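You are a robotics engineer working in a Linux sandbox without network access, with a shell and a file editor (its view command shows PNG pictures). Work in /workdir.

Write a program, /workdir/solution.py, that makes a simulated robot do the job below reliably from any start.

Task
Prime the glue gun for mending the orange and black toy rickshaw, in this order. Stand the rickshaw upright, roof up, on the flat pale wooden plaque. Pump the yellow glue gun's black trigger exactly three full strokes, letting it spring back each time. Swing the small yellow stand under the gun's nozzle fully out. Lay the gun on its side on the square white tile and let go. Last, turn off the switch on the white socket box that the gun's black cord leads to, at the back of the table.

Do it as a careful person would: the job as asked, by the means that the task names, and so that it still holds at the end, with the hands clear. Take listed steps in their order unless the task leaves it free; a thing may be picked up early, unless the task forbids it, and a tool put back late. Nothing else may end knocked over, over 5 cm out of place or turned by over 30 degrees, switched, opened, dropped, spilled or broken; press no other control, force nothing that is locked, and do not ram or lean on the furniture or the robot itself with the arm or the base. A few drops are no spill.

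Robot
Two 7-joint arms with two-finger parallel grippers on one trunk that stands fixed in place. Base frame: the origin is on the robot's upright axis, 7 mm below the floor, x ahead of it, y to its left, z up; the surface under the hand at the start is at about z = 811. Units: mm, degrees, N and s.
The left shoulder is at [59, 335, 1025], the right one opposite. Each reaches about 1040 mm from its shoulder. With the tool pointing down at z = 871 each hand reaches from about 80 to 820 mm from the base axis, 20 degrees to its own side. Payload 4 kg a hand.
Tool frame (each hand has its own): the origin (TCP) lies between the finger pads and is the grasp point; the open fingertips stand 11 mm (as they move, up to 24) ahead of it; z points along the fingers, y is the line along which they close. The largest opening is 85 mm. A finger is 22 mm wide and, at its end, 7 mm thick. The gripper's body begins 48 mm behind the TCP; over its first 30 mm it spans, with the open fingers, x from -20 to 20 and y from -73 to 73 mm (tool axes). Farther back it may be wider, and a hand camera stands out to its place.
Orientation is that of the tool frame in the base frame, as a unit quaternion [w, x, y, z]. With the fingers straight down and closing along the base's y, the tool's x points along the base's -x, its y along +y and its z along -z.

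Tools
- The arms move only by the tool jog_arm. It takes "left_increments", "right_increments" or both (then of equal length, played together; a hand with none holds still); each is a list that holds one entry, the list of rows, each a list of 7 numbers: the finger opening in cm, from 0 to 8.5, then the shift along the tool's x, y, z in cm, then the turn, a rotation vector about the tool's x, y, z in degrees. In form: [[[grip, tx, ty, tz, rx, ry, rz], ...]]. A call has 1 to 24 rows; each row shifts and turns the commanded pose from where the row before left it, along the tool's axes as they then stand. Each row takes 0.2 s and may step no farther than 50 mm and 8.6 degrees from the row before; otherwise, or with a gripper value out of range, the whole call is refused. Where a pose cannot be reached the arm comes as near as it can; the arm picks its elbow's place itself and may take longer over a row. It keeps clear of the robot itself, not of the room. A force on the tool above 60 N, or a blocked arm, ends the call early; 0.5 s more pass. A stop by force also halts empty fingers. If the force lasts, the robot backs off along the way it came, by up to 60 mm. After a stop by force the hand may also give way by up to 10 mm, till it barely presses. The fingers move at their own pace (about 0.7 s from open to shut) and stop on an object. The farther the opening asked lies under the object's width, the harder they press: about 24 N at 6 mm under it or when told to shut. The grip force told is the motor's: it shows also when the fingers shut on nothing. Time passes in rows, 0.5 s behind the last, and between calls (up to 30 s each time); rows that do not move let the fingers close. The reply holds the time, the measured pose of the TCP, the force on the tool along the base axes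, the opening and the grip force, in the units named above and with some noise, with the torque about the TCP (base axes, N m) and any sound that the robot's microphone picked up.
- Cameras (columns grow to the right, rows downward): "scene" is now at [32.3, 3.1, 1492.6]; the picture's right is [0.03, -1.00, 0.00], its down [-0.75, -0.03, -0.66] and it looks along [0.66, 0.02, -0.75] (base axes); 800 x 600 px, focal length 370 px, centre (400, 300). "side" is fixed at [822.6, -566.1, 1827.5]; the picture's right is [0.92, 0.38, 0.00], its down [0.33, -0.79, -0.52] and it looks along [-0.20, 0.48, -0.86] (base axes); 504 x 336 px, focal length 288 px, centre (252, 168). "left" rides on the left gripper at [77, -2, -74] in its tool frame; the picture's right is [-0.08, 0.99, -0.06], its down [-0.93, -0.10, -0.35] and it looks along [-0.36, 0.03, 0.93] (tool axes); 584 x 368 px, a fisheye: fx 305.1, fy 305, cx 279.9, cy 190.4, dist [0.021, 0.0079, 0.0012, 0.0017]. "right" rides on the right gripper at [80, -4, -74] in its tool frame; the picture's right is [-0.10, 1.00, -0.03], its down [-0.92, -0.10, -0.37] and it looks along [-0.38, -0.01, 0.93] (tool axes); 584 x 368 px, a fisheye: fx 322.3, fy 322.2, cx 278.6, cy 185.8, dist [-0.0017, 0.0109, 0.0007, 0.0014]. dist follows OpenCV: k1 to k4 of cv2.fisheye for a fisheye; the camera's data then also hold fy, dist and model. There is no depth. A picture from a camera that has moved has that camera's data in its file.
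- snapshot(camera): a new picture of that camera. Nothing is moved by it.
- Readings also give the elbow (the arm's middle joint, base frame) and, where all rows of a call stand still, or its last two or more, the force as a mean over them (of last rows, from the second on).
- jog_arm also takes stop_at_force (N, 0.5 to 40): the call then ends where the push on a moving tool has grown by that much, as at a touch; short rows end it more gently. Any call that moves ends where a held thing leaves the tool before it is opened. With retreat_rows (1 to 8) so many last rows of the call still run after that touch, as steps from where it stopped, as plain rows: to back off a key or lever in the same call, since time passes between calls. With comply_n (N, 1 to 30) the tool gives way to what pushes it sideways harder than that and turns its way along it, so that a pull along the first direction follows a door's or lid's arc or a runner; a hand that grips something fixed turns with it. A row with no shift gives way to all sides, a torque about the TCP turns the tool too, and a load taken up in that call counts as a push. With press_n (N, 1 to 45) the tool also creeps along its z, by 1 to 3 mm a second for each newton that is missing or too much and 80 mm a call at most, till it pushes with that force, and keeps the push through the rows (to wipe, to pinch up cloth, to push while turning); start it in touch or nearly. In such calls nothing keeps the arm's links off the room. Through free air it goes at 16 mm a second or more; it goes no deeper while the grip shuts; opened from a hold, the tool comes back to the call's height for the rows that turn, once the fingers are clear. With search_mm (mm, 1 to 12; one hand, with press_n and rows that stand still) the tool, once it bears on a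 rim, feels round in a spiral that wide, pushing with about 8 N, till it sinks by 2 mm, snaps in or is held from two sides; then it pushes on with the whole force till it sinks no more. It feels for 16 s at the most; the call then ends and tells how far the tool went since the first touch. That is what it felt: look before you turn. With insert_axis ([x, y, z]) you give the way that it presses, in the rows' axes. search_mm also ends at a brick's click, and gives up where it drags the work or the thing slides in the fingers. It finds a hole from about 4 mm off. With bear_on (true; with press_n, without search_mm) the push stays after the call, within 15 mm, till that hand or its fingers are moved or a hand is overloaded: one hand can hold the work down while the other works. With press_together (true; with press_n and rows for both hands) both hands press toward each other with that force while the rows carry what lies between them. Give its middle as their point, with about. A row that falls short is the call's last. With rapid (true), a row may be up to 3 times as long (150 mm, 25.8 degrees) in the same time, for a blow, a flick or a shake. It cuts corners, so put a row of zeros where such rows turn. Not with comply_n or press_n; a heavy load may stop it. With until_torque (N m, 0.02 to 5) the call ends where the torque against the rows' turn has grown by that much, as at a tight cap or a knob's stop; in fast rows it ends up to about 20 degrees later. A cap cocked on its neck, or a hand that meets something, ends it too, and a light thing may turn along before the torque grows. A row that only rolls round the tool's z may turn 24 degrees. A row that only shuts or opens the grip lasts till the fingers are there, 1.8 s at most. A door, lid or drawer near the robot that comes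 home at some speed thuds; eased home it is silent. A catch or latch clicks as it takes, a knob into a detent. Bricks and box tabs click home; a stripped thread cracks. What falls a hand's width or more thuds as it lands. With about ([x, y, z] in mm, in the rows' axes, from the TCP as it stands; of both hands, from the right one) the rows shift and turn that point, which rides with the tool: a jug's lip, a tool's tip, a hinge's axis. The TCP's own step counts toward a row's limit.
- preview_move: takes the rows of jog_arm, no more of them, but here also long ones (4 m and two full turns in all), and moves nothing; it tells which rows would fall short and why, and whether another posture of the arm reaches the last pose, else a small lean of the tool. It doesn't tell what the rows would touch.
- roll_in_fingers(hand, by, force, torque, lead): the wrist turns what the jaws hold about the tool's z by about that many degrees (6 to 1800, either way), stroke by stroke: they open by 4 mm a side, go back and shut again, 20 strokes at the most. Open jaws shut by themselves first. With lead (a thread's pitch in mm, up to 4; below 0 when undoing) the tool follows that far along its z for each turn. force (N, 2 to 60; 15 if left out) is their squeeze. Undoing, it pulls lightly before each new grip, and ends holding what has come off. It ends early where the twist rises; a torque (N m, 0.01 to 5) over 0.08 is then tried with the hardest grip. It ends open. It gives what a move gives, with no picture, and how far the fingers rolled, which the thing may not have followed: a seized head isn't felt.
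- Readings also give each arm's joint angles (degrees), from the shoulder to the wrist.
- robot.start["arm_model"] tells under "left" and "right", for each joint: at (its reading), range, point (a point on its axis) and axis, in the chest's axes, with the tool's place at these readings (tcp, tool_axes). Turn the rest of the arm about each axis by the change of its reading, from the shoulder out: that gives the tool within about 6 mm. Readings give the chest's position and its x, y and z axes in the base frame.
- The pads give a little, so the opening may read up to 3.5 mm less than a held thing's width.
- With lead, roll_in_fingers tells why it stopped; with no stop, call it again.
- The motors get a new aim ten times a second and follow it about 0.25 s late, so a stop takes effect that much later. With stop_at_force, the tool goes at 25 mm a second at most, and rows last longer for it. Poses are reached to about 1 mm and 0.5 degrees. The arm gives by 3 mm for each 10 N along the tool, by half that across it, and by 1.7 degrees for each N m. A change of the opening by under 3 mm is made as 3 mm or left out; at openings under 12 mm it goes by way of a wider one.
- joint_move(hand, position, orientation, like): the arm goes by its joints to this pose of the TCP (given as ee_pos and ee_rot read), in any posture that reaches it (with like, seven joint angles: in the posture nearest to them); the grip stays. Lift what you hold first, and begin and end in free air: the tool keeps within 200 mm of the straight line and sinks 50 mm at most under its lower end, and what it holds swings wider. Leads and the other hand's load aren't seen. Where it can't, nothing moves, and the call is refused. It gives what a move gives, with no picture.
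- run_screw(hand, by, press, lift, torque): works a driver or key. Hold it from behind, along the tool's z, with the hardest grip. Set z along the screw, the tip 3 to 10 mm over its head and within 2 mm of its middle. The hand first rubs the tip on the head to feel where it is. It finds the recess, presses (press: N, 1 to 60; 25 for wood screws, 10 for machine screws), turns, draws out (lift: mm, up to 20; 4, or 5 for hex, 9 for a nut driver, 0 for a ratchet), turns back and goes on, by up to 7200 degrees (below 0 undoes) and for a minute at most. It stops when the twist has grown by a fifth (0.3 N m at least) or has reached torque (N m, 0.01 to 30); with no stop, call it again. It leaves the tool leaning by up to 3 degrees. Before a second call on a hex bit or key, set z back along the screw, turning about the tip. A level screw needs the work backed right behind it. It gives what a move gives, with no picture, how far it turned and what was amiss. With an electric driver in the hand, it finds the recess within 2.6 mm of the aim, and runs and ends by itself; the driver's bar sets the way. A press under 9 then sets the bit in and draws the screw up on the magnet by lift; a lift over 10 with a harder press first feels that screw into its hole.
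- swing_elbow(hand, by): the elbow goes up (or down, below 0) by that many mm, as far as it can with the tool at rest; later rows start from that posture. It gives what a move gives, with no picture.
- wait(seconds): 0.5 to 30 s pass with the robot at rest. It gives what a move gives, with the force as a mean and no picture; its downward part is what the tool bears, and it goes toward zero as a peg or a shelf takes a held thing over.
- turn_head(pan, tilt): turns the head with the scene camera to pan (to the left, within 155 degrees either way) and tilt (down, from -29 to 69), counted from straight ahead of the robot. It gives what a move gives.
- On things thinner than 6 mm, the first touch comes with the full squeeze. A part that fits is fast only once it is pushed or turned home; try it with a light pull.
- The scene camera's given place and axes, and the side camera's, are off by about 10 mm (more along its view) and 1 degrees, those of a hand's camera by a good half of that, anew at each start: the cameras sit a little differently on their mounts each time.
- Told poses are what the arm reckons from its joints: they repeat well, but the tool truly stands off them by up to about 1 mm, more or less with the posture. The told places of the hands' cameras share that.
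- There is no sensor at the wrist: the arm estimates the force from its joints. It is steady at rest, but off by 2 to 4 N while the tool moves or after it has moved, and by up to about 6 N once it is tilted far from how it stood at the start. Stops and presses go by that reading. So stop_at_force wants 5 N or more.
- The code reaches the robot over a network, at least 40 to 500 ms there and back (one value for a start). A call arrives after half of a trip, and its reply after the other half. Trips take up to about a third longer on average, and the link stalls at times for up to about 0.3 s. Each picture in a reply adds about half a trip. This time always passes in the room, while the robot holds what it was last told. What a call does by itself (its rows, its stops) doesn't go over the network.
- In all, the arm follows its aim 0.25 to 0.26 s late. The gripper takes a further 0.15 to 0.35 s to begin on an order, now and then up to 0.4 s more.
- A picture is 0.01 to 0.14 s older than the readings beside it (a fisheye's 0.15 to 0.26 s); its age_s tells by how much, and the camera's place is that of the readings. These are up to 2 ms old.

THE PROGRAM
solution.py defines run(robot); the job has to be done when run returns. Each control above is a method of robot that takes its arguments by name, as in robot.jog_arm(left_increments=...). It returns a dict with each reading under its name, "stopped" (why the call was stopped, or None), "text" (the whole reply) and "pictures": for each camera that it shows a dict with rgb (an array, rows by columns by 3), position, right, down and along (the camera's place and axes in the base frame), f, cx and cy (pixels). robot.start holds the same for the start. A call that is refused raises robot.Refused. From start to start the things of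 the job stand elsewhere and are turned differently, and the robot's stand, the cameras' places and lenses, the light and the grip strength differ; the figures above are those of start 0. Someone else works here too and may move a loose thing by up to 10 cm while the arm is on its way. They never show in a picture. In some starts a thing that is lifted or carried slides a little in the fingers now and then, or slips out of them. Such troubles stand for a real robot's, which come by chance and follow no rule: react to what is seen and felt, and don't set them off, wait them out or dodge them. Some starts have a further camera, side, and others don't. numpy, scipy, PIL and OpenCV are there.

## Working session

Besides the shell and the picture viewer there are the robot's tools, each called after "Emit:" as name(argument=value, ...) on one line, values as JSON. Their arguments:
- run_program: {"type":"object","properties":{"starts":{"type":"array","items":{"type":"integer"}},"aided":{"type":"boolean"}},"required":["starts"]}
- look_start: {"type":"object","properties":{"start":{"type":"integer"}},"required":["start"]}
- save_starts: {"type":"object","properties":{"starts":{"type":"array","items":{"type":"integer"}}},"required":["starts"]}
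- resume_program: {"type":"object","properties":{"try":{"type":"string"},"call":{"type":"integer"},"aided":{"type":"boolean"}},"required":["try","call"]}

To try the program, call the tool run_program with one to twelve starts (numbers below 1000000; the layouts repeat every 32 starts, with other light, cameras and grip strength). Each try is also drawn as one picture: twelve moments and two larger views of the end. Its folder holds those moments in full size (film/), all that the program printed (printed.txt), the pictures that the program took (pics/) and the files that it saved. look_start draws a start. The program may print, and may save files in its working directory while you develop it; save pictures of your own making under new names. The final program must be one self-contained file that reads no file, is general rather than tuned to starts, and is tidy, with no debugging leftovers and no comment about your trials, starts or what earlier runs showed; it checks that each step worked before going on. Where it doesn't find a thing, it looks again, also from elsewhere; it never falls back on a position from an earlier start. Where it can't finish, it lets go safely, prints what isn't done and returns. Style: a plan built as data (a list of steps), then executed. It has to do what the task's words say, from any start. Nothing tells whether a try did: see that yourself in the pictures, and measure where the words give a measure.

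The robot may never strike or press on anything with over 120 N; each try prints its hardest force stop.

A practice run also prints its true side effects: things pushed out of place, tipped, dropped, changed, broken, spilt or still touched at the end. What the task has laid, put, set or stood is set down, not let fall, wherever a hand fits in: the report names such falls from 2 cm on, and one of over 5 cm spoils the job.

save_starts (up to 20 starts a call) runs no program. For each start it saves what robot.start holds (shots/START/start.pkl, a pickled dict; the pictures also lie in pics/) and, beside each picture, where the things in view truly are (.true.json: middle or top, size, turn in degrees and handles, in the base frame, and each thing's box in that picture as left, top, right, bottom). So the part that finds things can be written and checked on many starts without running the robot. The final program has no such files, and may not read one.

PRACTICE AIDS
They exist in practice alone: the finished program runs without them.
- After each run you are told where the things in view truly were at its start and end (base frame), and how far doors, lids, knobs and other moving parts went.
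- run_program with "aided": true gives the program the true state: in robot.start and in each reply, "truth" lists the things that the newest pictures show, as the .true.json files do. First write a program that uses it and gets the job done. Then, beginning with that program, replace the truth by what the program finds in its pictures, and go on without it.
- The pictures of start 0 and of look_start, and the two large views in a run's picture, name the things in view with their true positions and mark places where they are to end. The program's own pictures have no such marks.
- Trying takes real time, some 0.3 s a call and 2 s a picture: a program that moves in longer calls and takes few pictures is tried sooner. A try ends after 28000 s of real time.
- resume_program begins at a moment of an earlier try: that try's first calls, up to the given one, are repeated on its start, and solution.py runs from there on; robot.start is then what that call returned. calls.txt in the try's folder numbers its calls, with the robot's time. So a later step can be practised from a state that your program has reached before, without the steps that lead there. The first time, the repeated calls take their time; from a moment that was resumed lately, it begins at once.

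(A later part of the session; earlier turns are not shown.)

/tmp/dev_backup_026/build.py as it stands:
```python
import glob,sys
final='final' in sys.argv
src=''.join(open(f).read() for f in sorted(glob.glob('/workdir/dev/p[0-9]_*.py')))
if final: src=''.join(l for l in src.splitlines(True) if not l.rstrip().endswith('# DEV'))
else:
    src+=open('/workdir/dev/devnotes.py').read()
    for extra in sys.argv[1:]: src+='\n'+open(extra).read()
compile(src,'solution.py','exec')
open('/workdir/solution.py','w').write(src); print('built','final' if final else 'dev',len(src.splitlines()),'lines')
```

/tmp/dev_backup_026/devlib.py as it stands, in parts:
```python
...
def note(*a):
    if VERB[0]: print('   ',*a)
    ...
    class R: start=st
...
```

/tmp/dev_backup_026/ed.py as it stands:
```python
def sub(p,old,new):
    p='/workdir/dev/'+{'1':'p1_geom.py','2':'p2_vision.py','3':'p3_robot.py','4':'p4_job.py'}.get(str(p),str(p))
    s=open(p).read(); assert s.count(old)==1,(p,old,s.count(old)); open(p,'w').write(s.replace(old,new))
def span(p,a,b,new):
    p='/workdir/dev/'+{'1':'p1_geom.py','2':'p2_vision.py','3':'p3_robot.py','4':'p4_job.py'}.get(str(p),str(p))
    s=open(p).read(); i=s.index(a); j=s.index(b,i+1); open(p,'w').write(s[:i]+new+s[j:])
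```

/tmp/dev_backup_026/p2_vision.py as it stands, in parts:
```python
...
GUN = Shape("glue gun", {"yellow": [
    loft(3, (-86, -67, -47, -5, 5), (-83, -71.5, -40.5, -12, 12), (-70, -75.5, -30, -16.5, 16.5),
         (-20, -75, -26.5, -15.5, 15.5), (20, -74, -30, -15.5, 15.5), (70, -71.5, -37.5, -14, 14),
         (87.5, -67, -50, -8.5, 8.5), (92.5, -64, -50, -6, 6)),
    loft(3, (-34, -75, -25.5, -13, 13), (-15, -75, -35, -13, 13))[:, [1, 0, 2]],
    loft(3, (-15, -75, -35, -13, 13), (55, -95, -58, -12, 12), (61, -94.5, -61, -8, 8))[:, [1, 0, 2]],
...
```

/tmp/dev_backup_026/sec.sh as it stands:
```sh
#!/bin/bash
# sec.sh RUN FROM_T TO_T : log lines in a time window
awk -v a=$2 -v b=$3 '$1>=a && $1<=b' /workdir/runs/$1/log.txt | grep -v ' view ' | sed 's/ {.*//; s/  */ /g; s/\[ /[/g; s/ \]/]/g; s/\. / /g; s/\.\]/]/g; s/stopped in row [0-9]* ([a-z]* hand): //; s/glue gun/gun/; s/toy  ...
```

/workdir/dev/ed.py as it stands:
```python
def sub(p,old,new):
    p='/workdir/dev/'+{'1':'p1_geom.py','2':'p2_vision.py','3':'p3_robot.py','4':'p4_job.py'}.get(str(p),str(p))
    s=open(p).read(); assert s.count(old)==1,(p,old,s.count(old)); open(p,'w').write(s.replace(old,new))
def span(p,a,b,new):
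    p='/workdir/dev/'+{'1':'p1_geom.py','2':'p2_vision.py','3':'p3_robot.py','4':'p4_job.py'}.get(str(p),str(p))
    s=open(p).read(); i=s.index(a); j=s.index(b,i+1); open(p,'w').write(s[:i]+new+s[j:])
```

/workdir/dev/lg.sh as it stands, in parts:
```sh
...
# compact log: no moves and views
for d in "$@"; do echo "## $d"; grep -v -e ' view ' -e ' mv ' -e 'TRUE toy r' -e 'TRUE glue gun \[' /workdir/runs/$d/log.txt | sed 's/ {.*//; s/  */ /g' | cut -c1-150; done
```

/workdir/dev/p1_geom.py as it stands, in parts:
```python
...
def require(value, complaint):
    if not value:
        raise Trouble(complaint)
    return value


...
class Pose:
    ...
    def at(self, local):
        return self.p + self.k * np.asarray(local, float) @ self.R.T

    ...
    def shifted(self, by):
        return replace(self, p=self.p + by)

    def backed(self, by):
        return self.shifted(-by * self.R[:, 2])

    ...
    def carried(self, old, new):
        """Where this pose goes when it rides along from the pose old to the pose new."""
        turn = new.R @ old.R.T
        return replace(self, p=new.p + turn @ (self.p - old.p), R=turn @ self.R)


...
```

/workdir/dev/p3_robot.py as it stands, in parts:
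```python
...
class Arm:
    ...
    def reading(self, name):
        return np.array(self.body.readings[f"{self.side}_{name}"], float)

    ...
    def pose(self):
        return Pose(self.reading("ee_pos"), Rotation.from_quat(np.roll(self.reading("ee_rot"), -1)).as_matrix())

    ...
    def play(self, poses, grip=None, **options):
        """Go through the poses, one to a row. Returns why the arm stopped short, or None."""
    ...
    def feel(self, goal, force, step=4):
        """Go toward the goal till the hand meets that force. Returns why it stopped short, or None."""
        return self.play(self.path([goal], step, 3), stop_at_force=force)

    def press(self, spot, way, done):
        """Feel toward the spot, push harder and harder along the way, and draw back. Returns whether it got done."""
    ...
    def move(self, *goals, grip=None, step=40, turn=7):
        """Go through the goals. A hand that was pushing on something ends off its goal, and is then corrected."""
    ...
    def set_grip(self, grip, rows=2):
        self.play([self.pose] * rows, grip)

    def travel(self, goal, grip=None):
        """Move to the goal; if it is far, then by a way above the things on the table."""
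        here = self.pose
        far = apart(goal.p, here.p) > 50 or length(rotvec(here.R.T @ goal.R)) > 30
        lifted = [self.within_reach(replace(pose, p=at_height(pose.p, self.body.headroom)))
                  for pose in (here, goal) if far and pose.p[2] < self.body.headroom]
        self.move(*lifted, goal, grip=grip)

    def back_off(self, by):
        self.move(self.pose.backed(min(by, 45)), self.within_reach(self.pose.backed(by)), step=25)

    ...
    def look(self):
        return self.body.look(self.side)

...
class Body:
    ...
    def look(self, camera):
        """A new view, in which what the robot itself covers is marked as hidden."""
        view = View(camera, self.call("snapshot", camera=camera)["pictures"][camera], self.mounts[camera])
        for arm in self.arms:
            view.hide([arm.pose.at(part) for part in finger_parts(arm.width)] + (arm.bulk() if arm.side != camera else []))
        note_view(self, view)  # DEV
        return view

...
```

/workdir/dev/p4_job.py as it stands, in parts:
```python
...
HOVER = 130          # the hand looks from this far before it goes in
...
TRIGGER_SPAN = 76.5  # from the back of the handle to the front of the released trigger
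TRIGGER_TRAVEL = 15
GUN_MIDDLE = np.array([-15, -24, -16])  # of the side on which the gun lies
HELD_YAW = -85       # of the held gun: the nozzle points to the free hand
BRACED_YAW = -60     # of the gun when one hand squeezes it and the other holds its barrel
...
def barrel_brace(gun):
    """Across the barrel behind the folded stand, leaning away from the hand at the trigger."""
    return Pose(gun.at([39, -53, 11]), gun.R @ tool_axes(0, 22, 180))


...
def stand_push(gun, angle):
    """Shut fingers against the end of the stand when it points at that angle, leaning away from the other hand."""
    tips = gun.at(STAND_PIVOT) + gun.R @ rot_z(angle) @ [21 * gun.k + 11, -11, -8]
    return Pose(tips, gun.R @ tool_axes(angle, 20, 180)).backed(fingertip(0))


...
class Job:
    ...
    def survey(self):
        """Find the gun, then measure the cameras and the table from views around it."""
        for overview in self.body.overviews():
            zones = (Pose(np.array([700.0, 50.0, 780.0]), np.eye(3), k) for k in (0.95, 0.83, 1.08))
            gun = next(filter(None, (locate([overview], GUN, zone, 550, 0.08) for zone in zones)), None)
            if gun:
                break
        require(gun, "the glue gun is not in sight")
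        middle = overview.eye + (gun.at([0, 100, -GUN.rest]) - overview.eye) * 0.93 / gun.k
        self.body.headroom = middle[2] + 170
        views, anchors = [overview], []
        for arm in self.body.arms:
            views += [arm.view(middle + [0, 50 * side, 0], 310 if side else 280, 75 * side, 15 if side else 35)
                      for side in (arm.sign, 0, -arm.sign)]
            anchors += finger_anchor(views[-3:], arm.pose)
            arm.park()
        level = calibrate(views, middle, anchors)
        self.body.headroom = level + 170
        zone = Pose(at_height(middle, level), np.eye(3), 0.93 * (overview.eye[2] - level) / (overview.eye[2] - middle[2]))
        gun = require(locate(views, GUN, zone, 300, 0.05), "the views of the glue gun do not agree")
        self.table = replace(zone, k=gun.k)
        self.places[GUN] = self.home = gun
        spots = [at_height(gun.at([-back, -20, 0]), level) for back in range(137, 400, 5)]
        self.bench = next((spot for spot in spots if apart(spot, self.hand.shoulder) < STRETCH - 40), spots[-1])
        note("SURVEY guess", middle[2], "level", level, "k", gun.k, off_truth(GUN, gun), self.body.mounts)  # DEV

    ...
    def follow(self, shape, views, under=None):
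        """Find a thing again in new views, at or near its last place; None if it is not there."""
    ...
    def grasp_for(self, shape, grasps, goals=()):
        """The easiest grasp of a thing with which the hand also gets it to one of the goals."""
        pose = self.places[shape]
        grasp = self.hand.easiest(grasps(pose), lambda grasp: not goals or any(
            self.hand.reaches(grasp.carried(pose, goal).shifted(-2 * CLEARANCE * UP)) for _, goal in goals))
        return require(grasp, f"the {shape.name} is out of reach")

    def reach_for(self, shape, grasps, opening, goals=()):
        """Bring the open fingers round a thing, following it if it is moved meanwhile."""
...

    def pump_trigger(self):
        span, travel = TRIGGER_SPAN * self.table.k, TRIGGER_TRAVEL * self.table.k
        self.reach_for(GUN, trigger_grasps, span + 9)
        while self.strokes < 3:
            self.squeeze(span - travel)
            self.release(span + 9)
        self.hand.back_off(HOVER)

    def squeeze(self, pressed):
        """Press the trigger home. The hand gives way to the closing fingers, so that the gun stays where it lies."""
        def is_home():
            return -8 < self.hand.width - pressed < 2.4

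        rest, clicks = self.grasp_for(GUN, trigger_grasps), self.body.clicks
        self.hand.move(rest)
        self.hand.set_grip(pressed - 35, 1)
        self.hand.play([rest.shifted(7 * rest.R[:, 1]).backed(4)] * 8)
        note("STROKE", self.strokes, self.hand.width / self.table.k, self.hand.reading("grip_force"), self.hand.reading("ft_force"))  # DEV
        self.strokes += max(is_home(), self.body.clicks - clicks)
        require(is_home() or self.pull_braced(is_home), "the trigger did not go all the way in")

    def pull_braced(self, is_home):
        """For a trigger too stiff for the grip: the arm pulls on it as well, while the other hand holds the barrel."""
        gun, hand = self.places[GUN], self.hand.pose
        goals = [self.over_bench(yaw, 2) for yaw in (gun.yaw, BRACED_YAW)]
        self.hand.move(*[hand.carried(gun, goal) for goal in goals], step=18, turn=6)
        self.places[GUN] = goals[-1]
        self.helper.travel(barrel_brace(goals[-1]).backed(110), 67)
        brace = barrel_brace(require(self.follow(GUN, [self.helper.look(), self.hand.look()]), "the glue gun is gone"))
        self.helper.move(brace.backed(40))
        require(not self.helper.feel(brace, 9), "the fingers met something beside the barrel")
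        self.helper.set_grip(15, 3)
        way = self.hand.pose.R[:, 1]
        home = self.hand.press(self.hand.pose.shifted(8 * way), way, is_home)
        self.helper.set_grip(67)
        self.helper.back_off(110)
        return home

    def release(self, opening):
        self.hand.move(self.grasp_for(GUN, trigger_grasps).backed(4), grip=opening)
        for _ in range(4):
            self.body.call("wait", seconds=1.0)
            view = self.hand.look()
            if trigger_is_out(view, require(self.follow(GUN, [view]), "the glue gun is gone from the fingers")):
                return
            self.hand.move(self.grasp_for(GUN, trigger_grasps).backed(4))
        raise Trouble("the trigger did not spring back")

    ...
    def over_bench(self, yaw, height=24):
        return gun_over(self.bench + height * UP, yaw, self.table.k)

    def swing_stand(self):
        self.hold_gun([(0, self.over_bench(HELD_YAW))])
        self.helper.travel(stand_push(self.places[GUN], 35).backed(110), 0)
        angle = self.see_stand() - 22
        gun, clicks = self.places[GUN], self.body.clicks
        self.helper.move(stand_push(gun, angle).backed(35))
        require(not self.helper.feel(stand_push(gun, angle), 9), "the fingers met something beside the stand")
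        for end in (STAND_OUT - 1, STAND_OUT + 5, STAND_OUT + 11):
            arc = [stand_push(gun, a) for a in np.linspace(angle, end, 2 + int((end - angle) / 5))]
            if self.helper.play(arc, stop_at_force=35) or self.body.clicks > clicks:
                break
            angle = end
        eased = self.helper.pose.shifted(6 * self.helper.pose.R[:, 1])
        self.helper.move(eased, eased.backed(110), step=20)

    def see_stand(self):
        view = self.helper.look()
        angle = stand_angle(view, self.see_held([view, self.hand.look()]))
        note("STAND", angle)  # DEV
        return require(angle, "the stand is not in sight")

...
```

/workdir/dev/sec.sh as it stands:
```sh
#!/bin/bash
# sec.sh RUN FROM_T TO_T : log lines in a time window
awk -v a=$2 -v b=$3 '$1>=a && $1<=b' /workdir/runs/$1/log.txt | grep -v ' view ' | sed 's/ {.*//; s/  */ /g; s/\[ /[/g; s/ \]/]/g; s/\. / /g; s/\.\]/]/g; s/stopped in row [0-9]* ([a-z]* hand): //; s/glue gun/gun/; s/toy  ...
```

Emit:
run_program(starts=[14,12,8,13], aided=true)

```text
start 14: the program ran to its end; ended at 356 s after 178 calls; force stops 0; side effects: none; picture: runs/027_start14/film.png
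truly, at the start (base frame, mm): toy rickshaw middle [538.0, 421.0, 733.0], turned -123.0 degrees; wooden plaque middle [355.0, 335.0, 711.0], turned -11.0 degrees; glue gun trigger middle [618.0, 85.0, 725.0], slid to -0.0 (shut 0.0, open 13.0); glue gun stand middle [690.0, 85.0, 733.0], turned to 0.0 degrees (shut 0.0, open 80.0); glue gun middle [631.0, 101.0, 726.0], turned 9.0 degrees; ceramic tile middle [333.0, 76.0, 709.0], turned -121.0 degrees; socket switch middle [905.0, -319.0, 752.0], turned to 10.0 degrees (shut -10.0, open 10.0); toy truck middle [590.0, -127.0, 729.0], turned -77.0 degrees; front axle middle [597.0, -156.0, 717.0], turned to 0.0 degrees (shut 0.0, open 360.0); clay pot middle [616.0, -254.0, 737.0], turned -89.0 degrees; glue gun cord middle [598.0, -162.0, 712.0]; rear axle middle [582.0, -95.0, 717.0], turned to 0.0 degrees (shut 0.0, open 360.0); toy wheel middle [690.0, 266.0, 708.0], turned -89.0 degrees; clay saucer middle [711.0, 66.0, 712.0], turned -89.0 degrees; red paint jar middle [693.0, 168.0, 723.0], turned -117.0 degrees; toy wheel middle [700.0, 281.0, 708.0], turned -64.0 degrees
truly, at the end (base frame, mm): toy rickshaw middle [354.0, 337.0, 745.0], turned 167.0 degrees; wooden plaque middle [355.0, 335.0, 711.0], turned -11.0 degrees; glue gun trigger middle [344.0, 73.0, 727.0], slid to -0.0 (shut 0.0, open 13.0); glue gun stand middle [314.0, 19.0, 726.0], turned to 80.0 degrees (shut 0.0, open 80.0); glue gun middle [353.0, 54.0, 727.0], turned -105.0 degrees; ceramic tile middle [334.0, 76.0, 709.0], turned -121.0 degrees; socket switch middle [903.0, -319.0, 752.0], turned to -10.0 degrees (shut -10.0, open 10.0)
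truly, parts that move: glue gun trigger slides from 0 (shut) to 13 (open) mm: -0 at the start, -0 to 11.5 on the way, -0 at the end; glue gun stand turns from 0 (shut) to 80 (open) degrees: 0 at the start, 0 to 80 on the way, 80 at the end; socket switch turns from -10 (shut) to 10 (open) degrees: 10 at the start, -10 to 10 on the way, -10 at the end; front axle turns from 0 (shut) to 360 (open) degrees: 0 at the start, 0 to 0 on the way, 0 at the end; rear axle turns from 0 (shut) to 360 (open) degrees: 0 at the start, 0 to 0 on the way, 0 at the end; spray bottle trigger turns from 0 (shut) to 20 (open) degrees: -0 at the start, -0 to -0 on the way, -0 at the end
All steps done.

start 12: the program ran to its end; ended at 278 s after 141 calls; force stops 0; side effects: none; picture: runs/027_start12/film.png
truly, at the start (base frame, mm): toy rickshaw middle [463.0, 517.0, 736.0], turned -99.0 degrees; wooden plaque middle [319.0, 190.0, 713.0], turned -117.0 degrees; glue gun trigger middle [570.0, 38.0, 727.0], slid to -0.0 (shut 0.0, open 13.0); glue gun stand middle [643.0, 35.0, 735.0], turned to 0.0 degrees (shut 0.0, open 80.0); glue gun middle [584.0, 53.0, 728.0], turned 7.0 degrees; ceramic tile middle [316.0, -13.0, 711.0], turned -147.0 degrees; socket switch middle [845.0, -374.0, 754.0], turned to 10.0 degrees (shut -10.0, open 10.0); toy truck middle [536.0, -173.0, 731.0], turned -78.0 degrees; rear axle middle [530.0, -141.0, 719.0], turned to 0.0 degrees (shut 0.0, open 360.0); front axle middle [543.0, -203.0, 719.0], turned to 0.0 degrees (shut 0.0, open 360.0); glue gun cord middle [526.0, -204.0, 714.0]; clay pot middle [559.0, -301.0, 740.0], turned -90.0 degrees; clay saucer middle [662.0, 16.0, 714.0], turned -90.0 degrees; toy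 wheel middle [647.0, 216.0, 710.0], turned -90.0 degrees; toy wheel middle [658.0, 231.0, 711.0], turned -65.0 degrees; bead bowl middle [794.0, -182.0, 727.0], turned -90.0 degrees
truly, at the end (base frame, mm): toy rickshaw middle [320.0, 190.0, 747.0], turned -119.0 degrees; wooden plaque middle [319.0, 190.0, 713.0], turned -117.0 degrees; glue gun trigger middle [330.0, -23.0, 729.0], slid to -0.0 (shut 0.0, open 13.0); glue gun stand middle [316.0, -83.0, 727.0], turned to 80.0 degrees (shut 0.0, open 80.0); glue gun middle [344.0, -39.0, 729.0], turned -89.0 degrees; ceramic tile middle [310.0, -17.0, 711.0], turned -143.0 degrees; socket switch middle [844.0, -374.0, 754.0], turned to -10.0 degrees (shut -10.0, open 10.0)
truly, parts that move: glue gun trigger slides from 0 (shut) to 13 (open) mm: -0 at the start, -0 to 12.9 on the way, -0 at the end; glue gun stand turns from 0 (shut) to 80 (open) degrees: 0 at the start, 0 to 80 on the way, 80 at the end; socket switch turns from -10 (shut) to 10 (open) degrees: 10 at the start, -10 to 10 on the way, -10 at the end; rear axle turns from 0 (shut) to 360 (open) degrees: 0 at the start, 0 to 0 on the way, 0 at the end; front axle turns from 0 (shut) to 360 (open) degrees: 0 at the start, 0 to 0 on the way, 0 at the end; steel box lid turns from 0 (shut) to 105 (open) degrees: -0 at the start, -0 to -0 on the way, -0 at the end; spray bottle trigger turns from 0 (shut) to 20 (open) degrees: -0 at the start, -0 to -0 on the way, -0 at the end
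All steps done.

start 8: the program ran to its end; ended at 367 s after 177 calls; force stops 0; side effects: none; picture: runs/027_start8/film.png
truly, at the start (base frame, mm): toy rickshaw middle [927.0, 282.0, 775.0], turned 173.0 degrees; wooden plaque middle [696.0, 343.0, 752.0], turned -4.0 degrees; glue gun trigger middle [848.0, -1.0, 766.0], slid to -0.0 (shut 0.0, open 14.0); glue gun stand middle [907.0, -51.0, 775.0], turned to 0.0 degrees (shut 0.0, open 80.0); glue gun middle [870.0, 2.0, 767.0], turned -31.0 degrees; ceramic tile middle [527.0, 53.0, 749.0], turned 116.0 degrees; socket switch middle [806.0, -524.0, 795.0], turned to 10.0 degrees (shut -10.0, open 10.0); clay pot middle [616.0, -275.0, 779.0], turned -129.0 degrees; glue gun cord middle [651.0, -163.0, 752.0]; front axle middle [667.0, -183.0, 758.0], turned to 0.0 degrees (shut 0.0, open 360.0); toy truck middle [682.0, -154.0, 770.0], turned -117.0 degrees; rear axle middle [697.0, -123.0, 758.0], turned to 0.0 degrees (shut 0.0, open 360.0)
truly, at the end (base frame, mm): toy rickshaw middle [695.0, 343.0, 787.0], turned 177.0 degrees; wooden plaque middle [696.0, 343.0, 752.0], turned -4.0 degrees; glue gun trigger middle [696.0, 92.0, 761.0], slid to -0.0 (shut 0.0, open 14.0); glue gun stand middle [687.0, 27.0, 758.0], turned to 80.0 degrees (shut 0.0, open 80.0); glue gun middle [712.0, 77.0, 758.0], turned -84.0 degrees; ceramic tile middle [527.0, 53.0, 749.0], turned 116.0 degrees; socket switch middle [806.0, -524.0, 795.0], turned to 10.0 degrees (shut -10.0, open 10.0); gift card middle [503.0, -622.0, 806.0], its own corners [[507.0, -550.0, 805.0], [437.0, -651.0, 805.0], [498.0, -694.0, 805.0], [568.0, -591.0, 805.0]], 100% lying open
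truly, parts that move: glue gun trigger slides from 0 (shut) to 14 (open) mm: -0 at the start, -0 to 13.7 on the way, -0 at the end; glue gun stand turns from 0 (shut) to 80 (open) degrees: 0 at the start, 0 to 80 on the way, 80 at the end; socket switch turns from -10 (shut) to 10 (open) degrees: 10 at the start, 10 to 10 on the way, 10 at the end; front axle turns from 0 (shut) to 360 (open) degrees: 0 at the start, 0 to 0 on the way, 0 at the end; rear axle turns from 0 (shut) to 360 (open) degrees: 0 at the start, 0 to 0 on the way, 0 at the end
swing the stand fully out: the check failed
swing the stand fully out: the check failed
swing the stand fully out: the check failed
swing the stand fully out: the check failed
swing the stand fully out: the check failed
swing the stand fully out: the check failed
Not done: swing the stand fully out; lay the glue gun on the tile; turn off the switch on the socket box

start 13: the program ran to its end; ended at 392 s after 206 calls; force stops 0; side effects: none; picture: runs/027_start13/film.png
truly, at the start (base frame, mm): toy rickshaw middle [533.0, 347.0, 852.0], turned -160.0 degrees; wooden plaque middle [289.0, 631.0, 826.0], turned -96.0 degrees; glue gun trigger middle [611.0, 110.0, 841.0], slid to -0.0 (shut 0.0, open 15.0); glue gun stand middle [695.0, 111.0, 851.0], turned to 0.0 degrees (shut 0.0, open 80.0); glue gun middle [627.0, 128.0, 843.0], turned 10.0 degrees; ceramic tile middle [270.0, -111.0, 823.0], turned -14.0 degrees; socket switch middle [953.0, -352.0, 873.0], turned to 10.0 degrees (shut -10.0, open 10.0); toy truck middle [584.0, -137.0, 846.0], turned -75.0 degrees; rear axle middle [574.0, -100.0, 832.0], turned to 0.0 degrees (shut 0.0, open 360.0); front axle middle [593.0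, -170.0, 832.0], turned to 0.0 degrees (shut 0.0, open 360.0); glue gun cord middle [608.0, -181.0, 826.0]; clay pot middle [617.0, -283.0, 856.0], turned -87.0 degrees; yellow paint jar middle [690.0, 174.0, 840.0], turned -147.0 degrees; red paint jar middle [697.0, 208.0, 840.0], turned -115.0 degrees; clay saucer middle [719.0, 90.0, 826.0], turned -87.0 degrees; toy wheel middle [690.0, 322.0, 822.0], turned -87.0 degrees
truly, at the end (base frame, mm): toy rickshaw middle [288.0, 630.0, 864.0], turned -98.0 degrees; wooden plaque middle [289.0, 631.0, 826.0], turned -96.0 degrees; glue gun trigger middle [281.0, -112.0, 842.0], slid to -0.0 (shut 0.0, open 15.0); glue gun stand middle [241.0, -172.0, 842.0], turned to 80.0 degrees (shut 0.0, open 80.0); glue gun middle [289.0, -135.0, 841.0], turned -110.0 degrees; ceramic tile middle [270.0, -111.0, 823.0], turned -14.0 degrees; socket switch middle [952.0, -352.0, 873.0], turned to -10.0 degrees (shut -10.0, open 10.0)
truly, parts that move: glue gun trigger slides from 0 (shut) to 15 (open) mm: -0 at the start, -0 to 15 on the way, -0 at the end; glue gun stand turns from 0 (shut) to 80 (open) degrees: 0 at the start, 0 to 80 on the way, 80 at the end; socket switch turns from -10 (shut) to 10 (open) degrees: 10 at the start, -10 to 10 on the way, -10 at the end; rear axle turns from 0 (shut) to 360 (open) degrees: 0 at the start, 0 to 0 on the way, 0 at the end; front axle turns from 0 (shut) to 360 (open) degrees: 0 at the start, 0 to 0 on the way, 0 at the end; spray bottle trigger turns from 0 (shut) to 20 (open) degrees: -0 at the start, -0 to -0 on the way, -0 at the end
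All steps done.
```

```bash
cd /workdir && for s in 14 12 8 13; do echo "-- $s"; grep -E "=====|TROUBLE|STROKE|heard|STAND" runs/027_start$s/log.txt | sed 's/  */ /g' | cut -c1-60 | tr '\n' ';'; echo; done; bash dev/sec.sh 027_start14 136 185 130
```

```text
-- 14
 0.0 ===== find the things on the table; 87.1 ===== stand the rickshaw on the plaque; 115.3 ===== draw the glue gun back on its saucer; 142.7 ===== pump the trigger three full strokes; 160.5 heard: click; 160.5 STROKE 0 67.4 22.8 [-1.3 -1.1 -3.3]; 194.6 heard: click; 194.6 STROKE 1 66.15 25.1 [-1.1 -0.2 -1.6]; 222.8 heard: click; 222.8 STROKE 2 66.15 24.9 [ 0.1 0. -2.4]; 247.2 ===== swing the stand fully out; 277.7 STAND 60.0; 288.0 heard: click; 290.4 STAND 139.0; 290.4 ===== lay the glue gun on the tile; 310.1 ===== turn off the switch on the socket box; 344.7 heard: click;
-- 12
 0.0 ===== find the things on the table; 88.4 ===== stand the rickshaw on the plaque; 115.4 ===== draw the glue gun back on its saucer; 146.1 ===== pump the trigger three full strokes; 160.1 heard: click; 162.4 STROKE 0 62.26 50.3 [ 0. -1.1 4.8]; 169.1 heard: click; 171.4 STROKE 1 62.26 42.3 [1.3 0.1 5. ]; 177.7 heard: click; 180.0 STROKE 2 62.26 49.5 [ 0.3 -1.5 4.5]; 185.2 ===== swing the stand fully out; 205.3 STAND 59.0; 214.9 heard: click; 217.1 STAND 142.0; 217.1 ===== lay the glue gun on the tile; 237.6 ===== turn off the switch on the socket box; 269.2 heard: click;
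-- 8
 0.0 ===== find the things on the table; 89.7 ===== stand the rickshaw on the plaque; 118.2 ===== draw the glue gun back on its saucer; 150.1 ===== pump the trigger three full strokes; 167.2 heard: click; 169.7 STROKE 0 62.53 41.8 [ 1.7 -1. -3.7]; 177.4 heard: click; 179.9 STROKE 1 62.09 38.7 [ 2.2 0.1 -3.9]; 187.7 heard: click; 190.2 STROKE 2 62.96 35.4 [ 0.3 -0.5 -3.4]; 196.3 ===== swing the stand fully out; 217.6 STAND 59.0; 228.4 heard: click; 230.9 STAND 131.0; 230.9 ===== swing the stand fully out; 236.9 STAND 138.0; 253.2 STAND 131.0; 253.2 ===== swing the stand fully out; 259.5 STAND 139.0; 276.0 STAND 130.0; 276.0 ===== swing the stand fully out; 282.3 STAND 138.0; 298.6 STAND 130.0; 298.6 ===== swing the stand fully out; 304.8 STAND 139.0; 321.1 STAND 131.0; 321.1 ===== swing the stand fully out; 327.2 STAND 138.0; 343.7 STAND 130.0;
-- 13
 0.0 ===== find the things on the table; 91.5 ===== stand the rickshaw on the plaque; 120.6 ===== draw the glue gun back on its saucer; 147.9 ===== pump the trigger three full strokes; 165.2 heard: click; 165.2 STROKE 0 67.82 22.0 [-1.8 -1.3 -0.8]; 201.7 heard: click; 201.7 STROKE 1 68.12 21.5 [-0.9 0.7 -2.2]; 230.9 STROKE 2 69.31 20.6 [-1.9 0.3 0.1]; 233.0 heard: click; 260.7 heard: click; 260.7 STROKE 2 67.82 22.5 [-0.3 -0.1 -0.8]; 286.2 ===== swing the stand fully out; 316.4 STAND 59.0; 326.5 heard: click; 328.8 STAND 138.0; 328.8 ===== lay the glue gun on the tile; 356.0 ===== turn off the switch on the socket box; 382.8 heard: click;
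137.1 TRUE gun [593.0, 96.0, 725.0] 10.0 4
137.1 mv l [618 54 737] h 9 l 3 err 2.6 0.1 F [-0.4 -1.6 0.6] w 39.1 28.8 q [21, 64, -11, 60, 10, 61, -40] 
138.8 mv l [618 54 737] h 9 l 3 err 12.4 0.2 F [0.9 -0.5 -2.1] w 39.1 29.0 q [21, 64, -11, 59, 10, 61, -40] the force on the tool
140.4 mv l [618 54 738] h 9 l 3 err 0.4 0.2 F [1 -0.9 -1.2] w 59.2 0.0 q [21, 64, -11, 60, 10, 61, -40] 
142.7 mv l [625 52 867] h 9 l 3 err 0.5 0.0 F [-0.7 -0.5 -0.3] w 59.2 0.0 q [22, 56, -11, 51, 8, 77, -39] 
142.7 FOLLOW gun 0.89 [593.5 97.5 723.7] yaw 9.7 tilt 3.9 ERR [0.5 1.5 1.7] -0.3 0.4
142.7 ===== pump the trigger three full strokes
148.0 mv l [552 81 859] h -80 l 4 err 0.7 0.2 F [-0.9 -0.5 -1.1] w 76.5 0.0 q [10, 45, -32, 83, 28, 56, 32] 
148.0 FOLLOW gun 0.96 [593.4 96.7 723.4] yaw 10.0 tilt 3.1 ERR [0.4 0.7 1.4] 0.0 1.1
150.9 mv l [559 80 780] h -80 l 3 err 0.4 0.1 F [0.1 -0.8 -1] w 76.5 0.1 q [11, 52, -29, 85, 31, 48, 30] 
150.9 FOLLOW gun 0.94 [592.9 96.7 724.2] yaw 9.6 tilt 4.1 ERR [-0.1 0.7 2.2] -0.4 1.6
154.9 mv l [561 79 731] h -80 l 3 err 1.0 0.1 F [-1.5 -0.3 -1.2] w 76.5 0.1 q [12, 57, -26, 85, 33, 43, 29] 
156.2 mv l [561 79 730] h -81 l 4 err 0.4 0.2 F [-0.5 -1.4 -1] w 76.5 0.1 q [14, 56, -24, 86, 34, 42, 27] 
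158.1 TRUE gun trigger 5.9
158.1 TRUE gun [599.0, 96.0, 722.0] 9.0 4
158.1 mv l [561 78 731] h -81 l 4 err 1.5 0.0 F [-1.4 -0.4 1.7] w 61.5 23.3 q [14, 56, -24, 85, 34, 43, 27] 
160.5 TRUE gun trigger 8.1
160.5 TRUE gun [592.0, 97.0, 722.0] 10.0 4
160.5 heard: click
160.5 mv l [554 78 732] h -80 l 4 err 1.9 0.3 F [-1.3 -1.1 -3.3] w 59.2 22.8 q [14, 56, -24, 87, 34, 42, 26] 
160.5 STROKE 0 67.4 22.8 [-1.3 -1.1 -3.3]
164.7 TRUE gun trigger 10.4
164.7 TRUE gun [542.0, 65.0, 719.0] -63.0 1
164.7 mv l [511 94 732] h -150 l 0 err 0.8 0.2 F [0.2 -0.5 -2.5] w 56.1 25.5 q [4, 59, -42, 93, 50, 49, 83] 
169.7 mv r [539 -23 834] h -60 l 22 err 1.0 0.2 F [1.4 -0.2 0] w 67.3 0.1 q [13, 50, -14, 76, -13, 59, -76] 
169.7 FOLLOW gun 0.9 [540.9 65.7 719.9] yaw -62.9 tilt 1.0 ERR [-0.1 0.7 0.9] 0.1 0.4
172.2 mv r [522 -1 766] h -63 l 23 err 0.8 0.4 F [1.7 -0.3 -0.5] w 67.3 0.0 q [16, 55, -14, 80, -15, 48, -77] 
175.2 mv r [514 15 730] h -63 l 23 err 1.6 0.2 F [0.6 0.9 -0.5] w 67.3 0.0 q [17, 59, -14, 81, -16, 44, -76] 
177.2 mv r [516 15 732] h -63 l 23 err 3.0 0.3 F [1.4 1.9 1.9] w 38.1 28.6 q [17, 59, -14, 81, -16, 43, -76] 
179.3 TRUE gun trigger 11.1
179.3 mv l [508 97 733] h -150 l 0 err 4.2 0.2 F [-0.7 -1.5 -4.1] w 55.8 23.5 q [3, 59, -42, 94, 50, 48, 83] the force on the too
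180.3 mv l [510 96 733] h -150 l 0 err 2.3 0.3 F [-3.1 1 -1.8] w 55.8 23.0 q [3, 59, -42, 93, 50, 49, 83] 
182.1 mv r [513 18 732] h -63 l 23 err 1.9 0.6 F [0.7 0 -0.1] w 67.3 0.1 q [17, 58, -14, 81, -16, 43, -76] 
184.1 mv r [533 -21 833] h -63 l 23 err 0.5 0.2 F [0.4 2.9 0] w 67.3 0.0 q [13, 49, -14, 78, -16, 56, -76] 
```

```bash
cd /workdir && bash dev/sec.sh 027_start13 162 200 110 | grep -v "TRUE gun \["; echo ...;  bash dev/sec.sh 027_start13 228 256 110 | grep -v "TRUE gun \["
```

```text
162.4 TRUE gun trigger 5.9
162.4 mv l [548 98 847] h -80 l 4 err 1.8 0.2 F [-1.7 0.1 1.2] w 72.0 20.5 q [2, 49, -45, 86, 42, 59, 22] 
165.2 TRUE gun trigger 9.3
165.2 heard: click
165.2 mv l [541 98 848] h -80 l 4 err 1.3 0.3 F [-1.8 -1.3 -0.8] w 68.4 22.0 q [2, 48, -45, 87, 42, 59, 22] 
165.2 STROKE 0 67.82 22.0 [-1.8 -1.3 -0.8]
169.6 mv l [489 115 849] h -150 l 0 err 0.3 0.7 F [-0.3 -1.9 -0.8] w 68.1 20.5 q [-8, 54, -64, 94, 52, 67, 81
174.4 mv r [517 -14 950] h -60 l 22 err 0.9 0.3 F [1 0.8 -0.6] w 67.2 0.1 q [6, 44, -34, 71, 1, 70, -91] 
174.4 FOLLOW gun 0.91 [522.3 82 837.5] yaw -60.8 tilt 2.3 ERR [-0.7 0 1.5] 0.2 0.3
176.6 mv r [504 9 887] h -61 l 23 err 0.3 0.2 F [-0.2 0.9 -0.2] w 67.2 0.1 q [9, 48, -32, 75, 0, 62, -93] 
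179.5 mv r [495 22 851] h -61 l 23 err 0.9 0.2 F [1 0.6 0] w 67.2 0.1 q [10, 51, -33, 78, 3, 57, -95] 
181.5 mv r [496 22 851] h -61 l 23 err 0.8 0.3 F [0.3 -0.3 -0.8] w 43.5 25.4 q [10, 51, -33, 77, 2, 58, -94] 
183.3 TRUE gun trigger 11.4
183.3 mv l [488 118 849] h -150 l 0 err 4.5 0.5 F [-1.2 -0.7 -3.1] w 66.3 21.8 q [-9, 53, -64, 95, 52, 66, 81
185.5 TRUE gun trigger 12.9
185.5 mv l [485 122 849] h -150 l 0 err 2.8 0.3 F [1.1 -3.7 -1.1] w 64.8 23.2 q [-9, 53, -64, 96, 52, 66, 80]
187.3 TRUE gun trigger 13.9
187.3 mv l [482 125 850] h -149 l 0 err 2.6 0.2 F [5.2 -8.1 -3.1] w 63.9 20.1 q [-10, 52, -64, 97, 52, 65, 80
188.6 TRUE gun trigger 14.8
188.6 mv l [489 117 848] h -150 l 0 err 6.9 0.8 F [-1.8 4.9 0.6] w 62.7 23.5 q [-8, 53, -63, 95, 52, 66, 81] 
190.1 mv r [495 24 852] h -61 l 23 err 3.6 0.7 F [0.5 2 -0.8] w 67.2 0.0 q [10, 51, -33, 77, 2, 58, -94] 
192.1 mv r [518 -12 953] h -61 l 23 err 0.8 0.0 F [0.3 2.9 -2.1] w 67.2 0.1 q [6, 45, -33, 68, 0, 73, -93] 
193.7 TRUE gun trigger -0.0
193.7 mv l [492 110 851] h -150 l 2 err 0.9 0.4 F [0.2 0.3 -0.6] w 84.9 0.1 q [-8, 55, -64, 91, 50, 69, 84] 
195.5 FOLLOW gun 0.97 [523 82.5 833.6] yaw -61.3 tilt 4.4 ERR [1 0.5 0.6] -0.3 0.8
197.0 mv l [492 110 844] h -151 l 4 err 0.8 0.3 F [-1.8 1.1 -1.7] w 84.9 0.1 q [-7, 56, -64, 89, 49, 71, 86] 
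198.8 TRUE gun trigger 5.1
198.8 mv l [492 110 845] h -151 l 5 err 1.6 0.5 F [-2.1 0.9 1.9] w 72.9 21.2 q [-6, 56, -63, 89, 49, 71, 86] 
...
228.6 TRUE gun trigger 5.7
228.6 mv l [492 109 844] h -151 l 7 err 1.8 0.6 F [-0.3 1.5 3] w 72.3 21.7 q [-7, 58, -64, 87, 46, 72, 88] 
230.9 TRUE gun trigger 8.0
230.9 mv l [489 115 845] h -151 l 7 err 1.6 0.4 F [-1.9 0.3 0.1] w 69.9 20.6 q [-9, 57, -64, 89, 47, 71, 88] 
230.9 STROKE 2 69.31 20.6 [-1.9 0.3 0.1]
233.0 TRUE gun trigger 9.4
233.0 heard: click
233.0 mv l [489 116 848] h -150 l 0 err 0.9 0.1 F [0.1 0.4 -2.1] w 68.4 22.0 q [-8, 52, -62, 95, 51, 65, 81] 
234.1 mv r [518 -14 951] h -60 l 22 err 0.3 0.3 F [0.4 0.8 -1.1] w 67.2 0.1 q [6, 43, -32, 71, 0, 70, -91] 
234.1 FOLLOW gun 0.88 [523.1 82.2 840.2] yaw -59.8 tilt 3.1 ERR [0.1 -0.8 1.2] 0.2 0.7
236.3 mv r [506 10 892] h -60 l 21 err 0.3 0.3 F [0.1 0.8 0.4] w 67.2 0.1 q [10, 49, -32, 72, 2, 66, -94] 
239.3 mv r [497 22 854] h -61 l 22 err 1.0 0.2 F [-1 1.6 0.4] w 67.2 0.0 q [11, 51, -31, 75, 2, 60, -94] 
241.2 mv r [498 22 854] h -61 l 22 err 0.2 0.2 F [-1 1.7 0.4] w 43.5 25.6 q [11, 51, -31, 75, 2, 60, -94] 
243.1 TRUE gun trigger 11.3
243.1 mv l [486 119 849] h -150 l 1 err 3.5 0.2 F [-1.9 -3.3 -0.3] w 66.3 22.7 q [-9, 52, -62, 96, 51, 64, 81
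244.7 TRUE gun trigger 11.9
244.7 mv l [483 123 849] h -150 l 1 err 1.8 0.2 F [2.1 -4.7 -1.2] w 66.0 20.7 q [-9, 51, -62, 97, 51, 64, 81]
246.8 TRUE gun trigger 13.9
246.8 mv l [480 127 850] h -149 l 1 err 2.8 0.6 F [2.6 -9 -2.3] w 63.9 20.6 q [-10, 51, -63, 98, 51, 63, 81] 
247.9 mv l [488 118 849] h -150 l 0 err 7.2 1.2 F [-5 4.6 1.5] w 63.9 21.2 q [-8, 52, -62, 95, 50, 65, 82] 
249.7 mv r [495 25 854] h -60 l 22 err 3.5 0.7 F [1.7 1 -2.4] w 67.2 0.0 q [12, 51, -31, 75, 2, 60, -94] 
251.6 mv r [520 -7 957] h -60 l 22 err 0.8 0.1 F [0.5 1.5 -1.6] w 66.9 0.1 q [9, 46, -31, 65, 0, 76, -93] 
252.7 TRUE gun trigger -0.0
252.7 mv l [492 109 853] h -150 l 3 err 1.2 0.3 F [-0.1 -0.3 -1] w 85.2 0.0 q [-9, 54, -63, 92, 48, 66, 85] 
254.5 FOLLOW gun 0.98 [522.4 83.1 834.1] yaw -60.8 tilt 3.9 ERR [0.4 1.1 1.1] 0.2 1.8
256.0 mv l [491 110 844] h -150 l 4 err 1.0 0.4 F [-2 -0.8 -0.1] w 85.2 0.1 q [-6, 55, -62, 90, 48, 69, 85] 
```

```bash
cd /workdir/dev && python3 - <<'E'
from ed import *
span(4,'    def pump_trigger','    def release','''    def pump_trigger(self):
        opening = TRIGGER_SPAN * self.table.k + 9
        self.reach_for(GUN, trigger_grasps, opening)
        while self.strokes < 3:
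            clicks, home = self.body.clicks, False
            try:
                home = self.squeeze() or self.pull_braced()
            finally:
                self.strokes += max(home, self.body.clicks - clicks)
            self.release(opening)
            require(home, "the trigger did not go all the way in")
        self.hand.back_off(HOVER)

    def travel_left(self):
        """How far the squeezed trigger still is from home."""
        return self.hand.width - (TRIGGER_SPAN - TRIGGER_TRAVEL) * self.table.k

    def squeeze(self):
        """Press the trigger with the grip alone, giving way so that the gun stays put. Returns whether it is surely home."""
        rest = self.grasp_for(GUN, trigger_grasps)
        self.hand.move(rest)
        self.hand.set_grip(self.hand.width - self.travel_left() - 35, 1)
        self.hand.play([rest.shifted(7 * rest.R[:, 1]).backed(4)] * 16)
        note("STROKE", self.strokes, self.travel_left(), self.hand.reading("grip_force"))  # DEV
        require(self.travel_left() > -8, "the fingers missed the trigger")
        return self.travel_left() < (2.4 if self.hand.reading("grip_force") > 30 else 1.2)

    def pull_braced(self):
        """For a trigger too stiff for the grip: the arm pulls on it as well, while the other hand holds the barrel."""
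        gun, hand = self.places[GUN], self.hand.pose
        goals = [self.over_bench(yaw, 2) for yaw in (gun.yaw, BRACED_YAW)]
        self.hand.move(*[hand.carried(gun, goal) for goal in goals], step=18, turn=6)
        self.places[GUN] = goals[-1]
        self.helper.travel(barrel_brace(goals[-1]).backed(110), 67)
        brace = barrel_brace(require(self.follow(GUN, [self.helper.look(), self.hand.look()]), "the glue gun is gone"))
        self.helper.move(brace.backed(40))
        require(not self.helper.feel(brace, 9), "the fingers met something beside the barrel")
        self.helper.set_grip(15, 3)
        way, at_home = self.hand.pose.R[:, 1], []

        def stays_home():
            at_home.append(self.travel_left() < 2.4)
            return sum(at_home) >= 3

        home = self.hand.press(self.hand.pose.shifted(8 * way), way, stays_home)
        self.helper.set_grip(67)
        self.helper.back_off(110)
        return home

''')
sub(4,'GUN_MIDDLE = np.array([-15, -24, -16])  # of the side on which the gun lies','GUN_MIDDLE = np.array([-9, -15, -16])  # of the side on which the gun lies')
sub(4,'''        self.helper.travel(stand_push(self.places[GUN], 35).backed(110), 0)
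        angle = self.see_stand() - 22
''','''        angle = self.see_stand() - 22
''')
sub(4,'''    def see_stand(self):
''','''    def see_stand(self):
        self.helper.travel(stand_push(self.places[GUN], 35).backed(110), 0)
''')
sub(4,'''gun.at([-back, -20, 0]), level) for back in range(137, 400, 5)]''','''gun.at([-back, -25, 0]), level) for back in range(128, 400, 5)]''')
E
cd .. && python3 dev/build.py; python3 dev/saucer.py 2>&1 | tail -3; cat dev/saucer.py | head -20; bash dev/sec.sh 027_start13 328 357 140
```

```text
built dev 1443 lines
  File "/workdir/dev/mont.py", line 5, in mont
    h=max(i.shape[0] for i in ims); w=max(i.shape[1] for i in ims)
ValueError: max() iterable argument is empty
exec(open('/workdir/dev/devlib.py').read())
A=[];B=[]
for d in sys.argv[1:]:
    V=run_views(d); S=[v for v in V if v.camera=='scene']; T=run_table(d)
    l=[x for x in open('/workdir/runs/'+d+'/log.txt') if 'SURVEY' in x][-1]; yaw=float(l.split('yaw')[1].split()[0])
    g=Pose(T.p+[0,-100,0],rot_z(yaw),T.k); P=Pose(g.at([83,-52,10]),rot_z(yaw-90))
    last=[v for v in S if between(v.axes[:,2],S[0].axes[:,2])<1][-1]
    for L,v in((A,S[0]),(B,last)):
        im=rectv(v,P,(-100,100),(-90,130),1,g=False); cv2.circle(im,(100,130),int(48*T.k),(0,255,0),1); cv2.putText(im,d,(2,215),0,0.45,(0,0,255),1); L.append(im)
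mont(A+B,len(A),'/tmp/m.png')
328.8 mv r [520 -32 966] h 56 l 24 err 0.9 0.2 F [-0.8 1.4 -1.4] w 0.0 19.4 q [-15, 45, -66, 87, 28, 55, 7] 
328.8 FOLLOW gun 0.78 [523.1 70.1 852.7] yaw -83.5 tilt 8.7 ERR [-1.9 0.1 0.7] -0.5 0.6
328.8 STAND 138.0
328.8 ===== lay the gun on the tile
333.4 mv r [301 -460 1131] h 30 l 10 err 1.2 0.2 F [1.3 1.7 -0.6] w 85.2 0.1 q [-114, 31, -129, 102, 32, 92, 15] 
340.1 mv r [300 -460 1130] h 30 l 10 err 0.7 0.4 F [-0.7 1 -0.8] w 85.2 0.0 q [-26, -13, 2, 103, 1, 80, 58] unwound
343.4 TRUE gun [372.0, -61.0, 855.0] -100.0 3
343.4 mv l [390 -0 873] h 5 l 6 err 1.0 0.3 F [0.9 1.2 -2.7] w 38.7 26.4 q [21, 37, -32, 95, 16, 54, -62] 
343.4 FOLLOW gun 0.9 [373.4 -61.7 854.3] yaw -99.8 tilt 6.2 ERR [1.4 -0.7 -0.7] 0.2 3.7
343.4 FOLLOW tile 1.0 [271.1 -111.9 823.4] yaw 75.0 tilt 0.0 ERR [1.1 -0.9 0.4] -1.0
348.5 TRUE gun [288.0, -134.0, 858.0] -110.0 4
348.5 mv l [318 -77 872] h -5 l 12 err 0.9 0.2 F [-2.3 -0.4 -2.6] w 38.7 26.1 q [29, 42, -35, 89, 13, 59, -60] 
349.7 TRUE gun [288.0, -134.0, 849.0] -110.0 4
349.7 mv l [318 -77 863] h -5 l 12 err 0.9 0.0 F [-1 -0.4 -2.3] w 38.7 26.0 q [30, 43, -35, 90, 13, 58, -60] 
352.3 TRUE gun [289.0, -135.0, 843.0] -110.0 4
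352.3 mv l [319 -78 857] h -5 l 12 err 3.0 0.2 F [-1.3 -0.3 -1.5] w 38.7 25.7 q [30, 43, -35, 90, 14, 57, -60] the force on the tool change
353.8 mv l [319 -78 857] h -5 l 12 err 0.2 0.2 F [-1.8 -0.1 0.8] w 59.1 0.1 q [30, 43, -35, 90, 14, 57, -60] 
356.0 mv l [344 -70 984] h -5 l 12 err 0.5 0.1 F [-1.3 0.1 -2.2] w 58.8 0.1 q [27, 36, -36, 76, 9, 77, -56] 
356.0 FOLLOW gun 0.87 [288.2 -135.3 845.2] yaw -109.8 tilt 0.8 ERR [-0.8 -0.3 4.2] 0.2 1.8
356.0 FOLLOW tile 1.0 [270.5 -111.6 823.5] yaw 75.3 tilt 0.0 ERR [0.5 -0.6 0.5] -0.7
356.0 ===== turn off the switch on the socket box
```

```bash
cd /workdir && python3 dev/saucer.py 027_start14 027_start12 027_start8 027_start13; cat > dev/sum.sh <<'E'
#!/bin/bash
# sum.sh RUNPREFIX : one line per try
for d in /workdir/runs/$1_start*; do
echo "$(basename $d): $(grep -E "=====|TROUBLE|STROKE|heard|STAND|LAMP" $d/log.txt | sed -E 's/  +/ /g; s/^ //; s/^([0-9]+)\.[0-9] ===== ([a-z]+) .*/|\1 \2/; s/^[0-9.]+ heard: (.*)/<\1>/; s/^[0-9.]+ STROKE [0-9] (.*)/(\1)/; s/^[0-9.]+ STAND (.*)/\1/; s/^[0-9.]+ LAMP/L/; s/the (left|right) hand stopped on its way: stopped in row [0-9]+ \([a-z]+ hand\): //' | cut -c1-70 | tr '\n' ' ')"
done
E
chmod +x dev/sum.sh
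```

```text
(no output)
```

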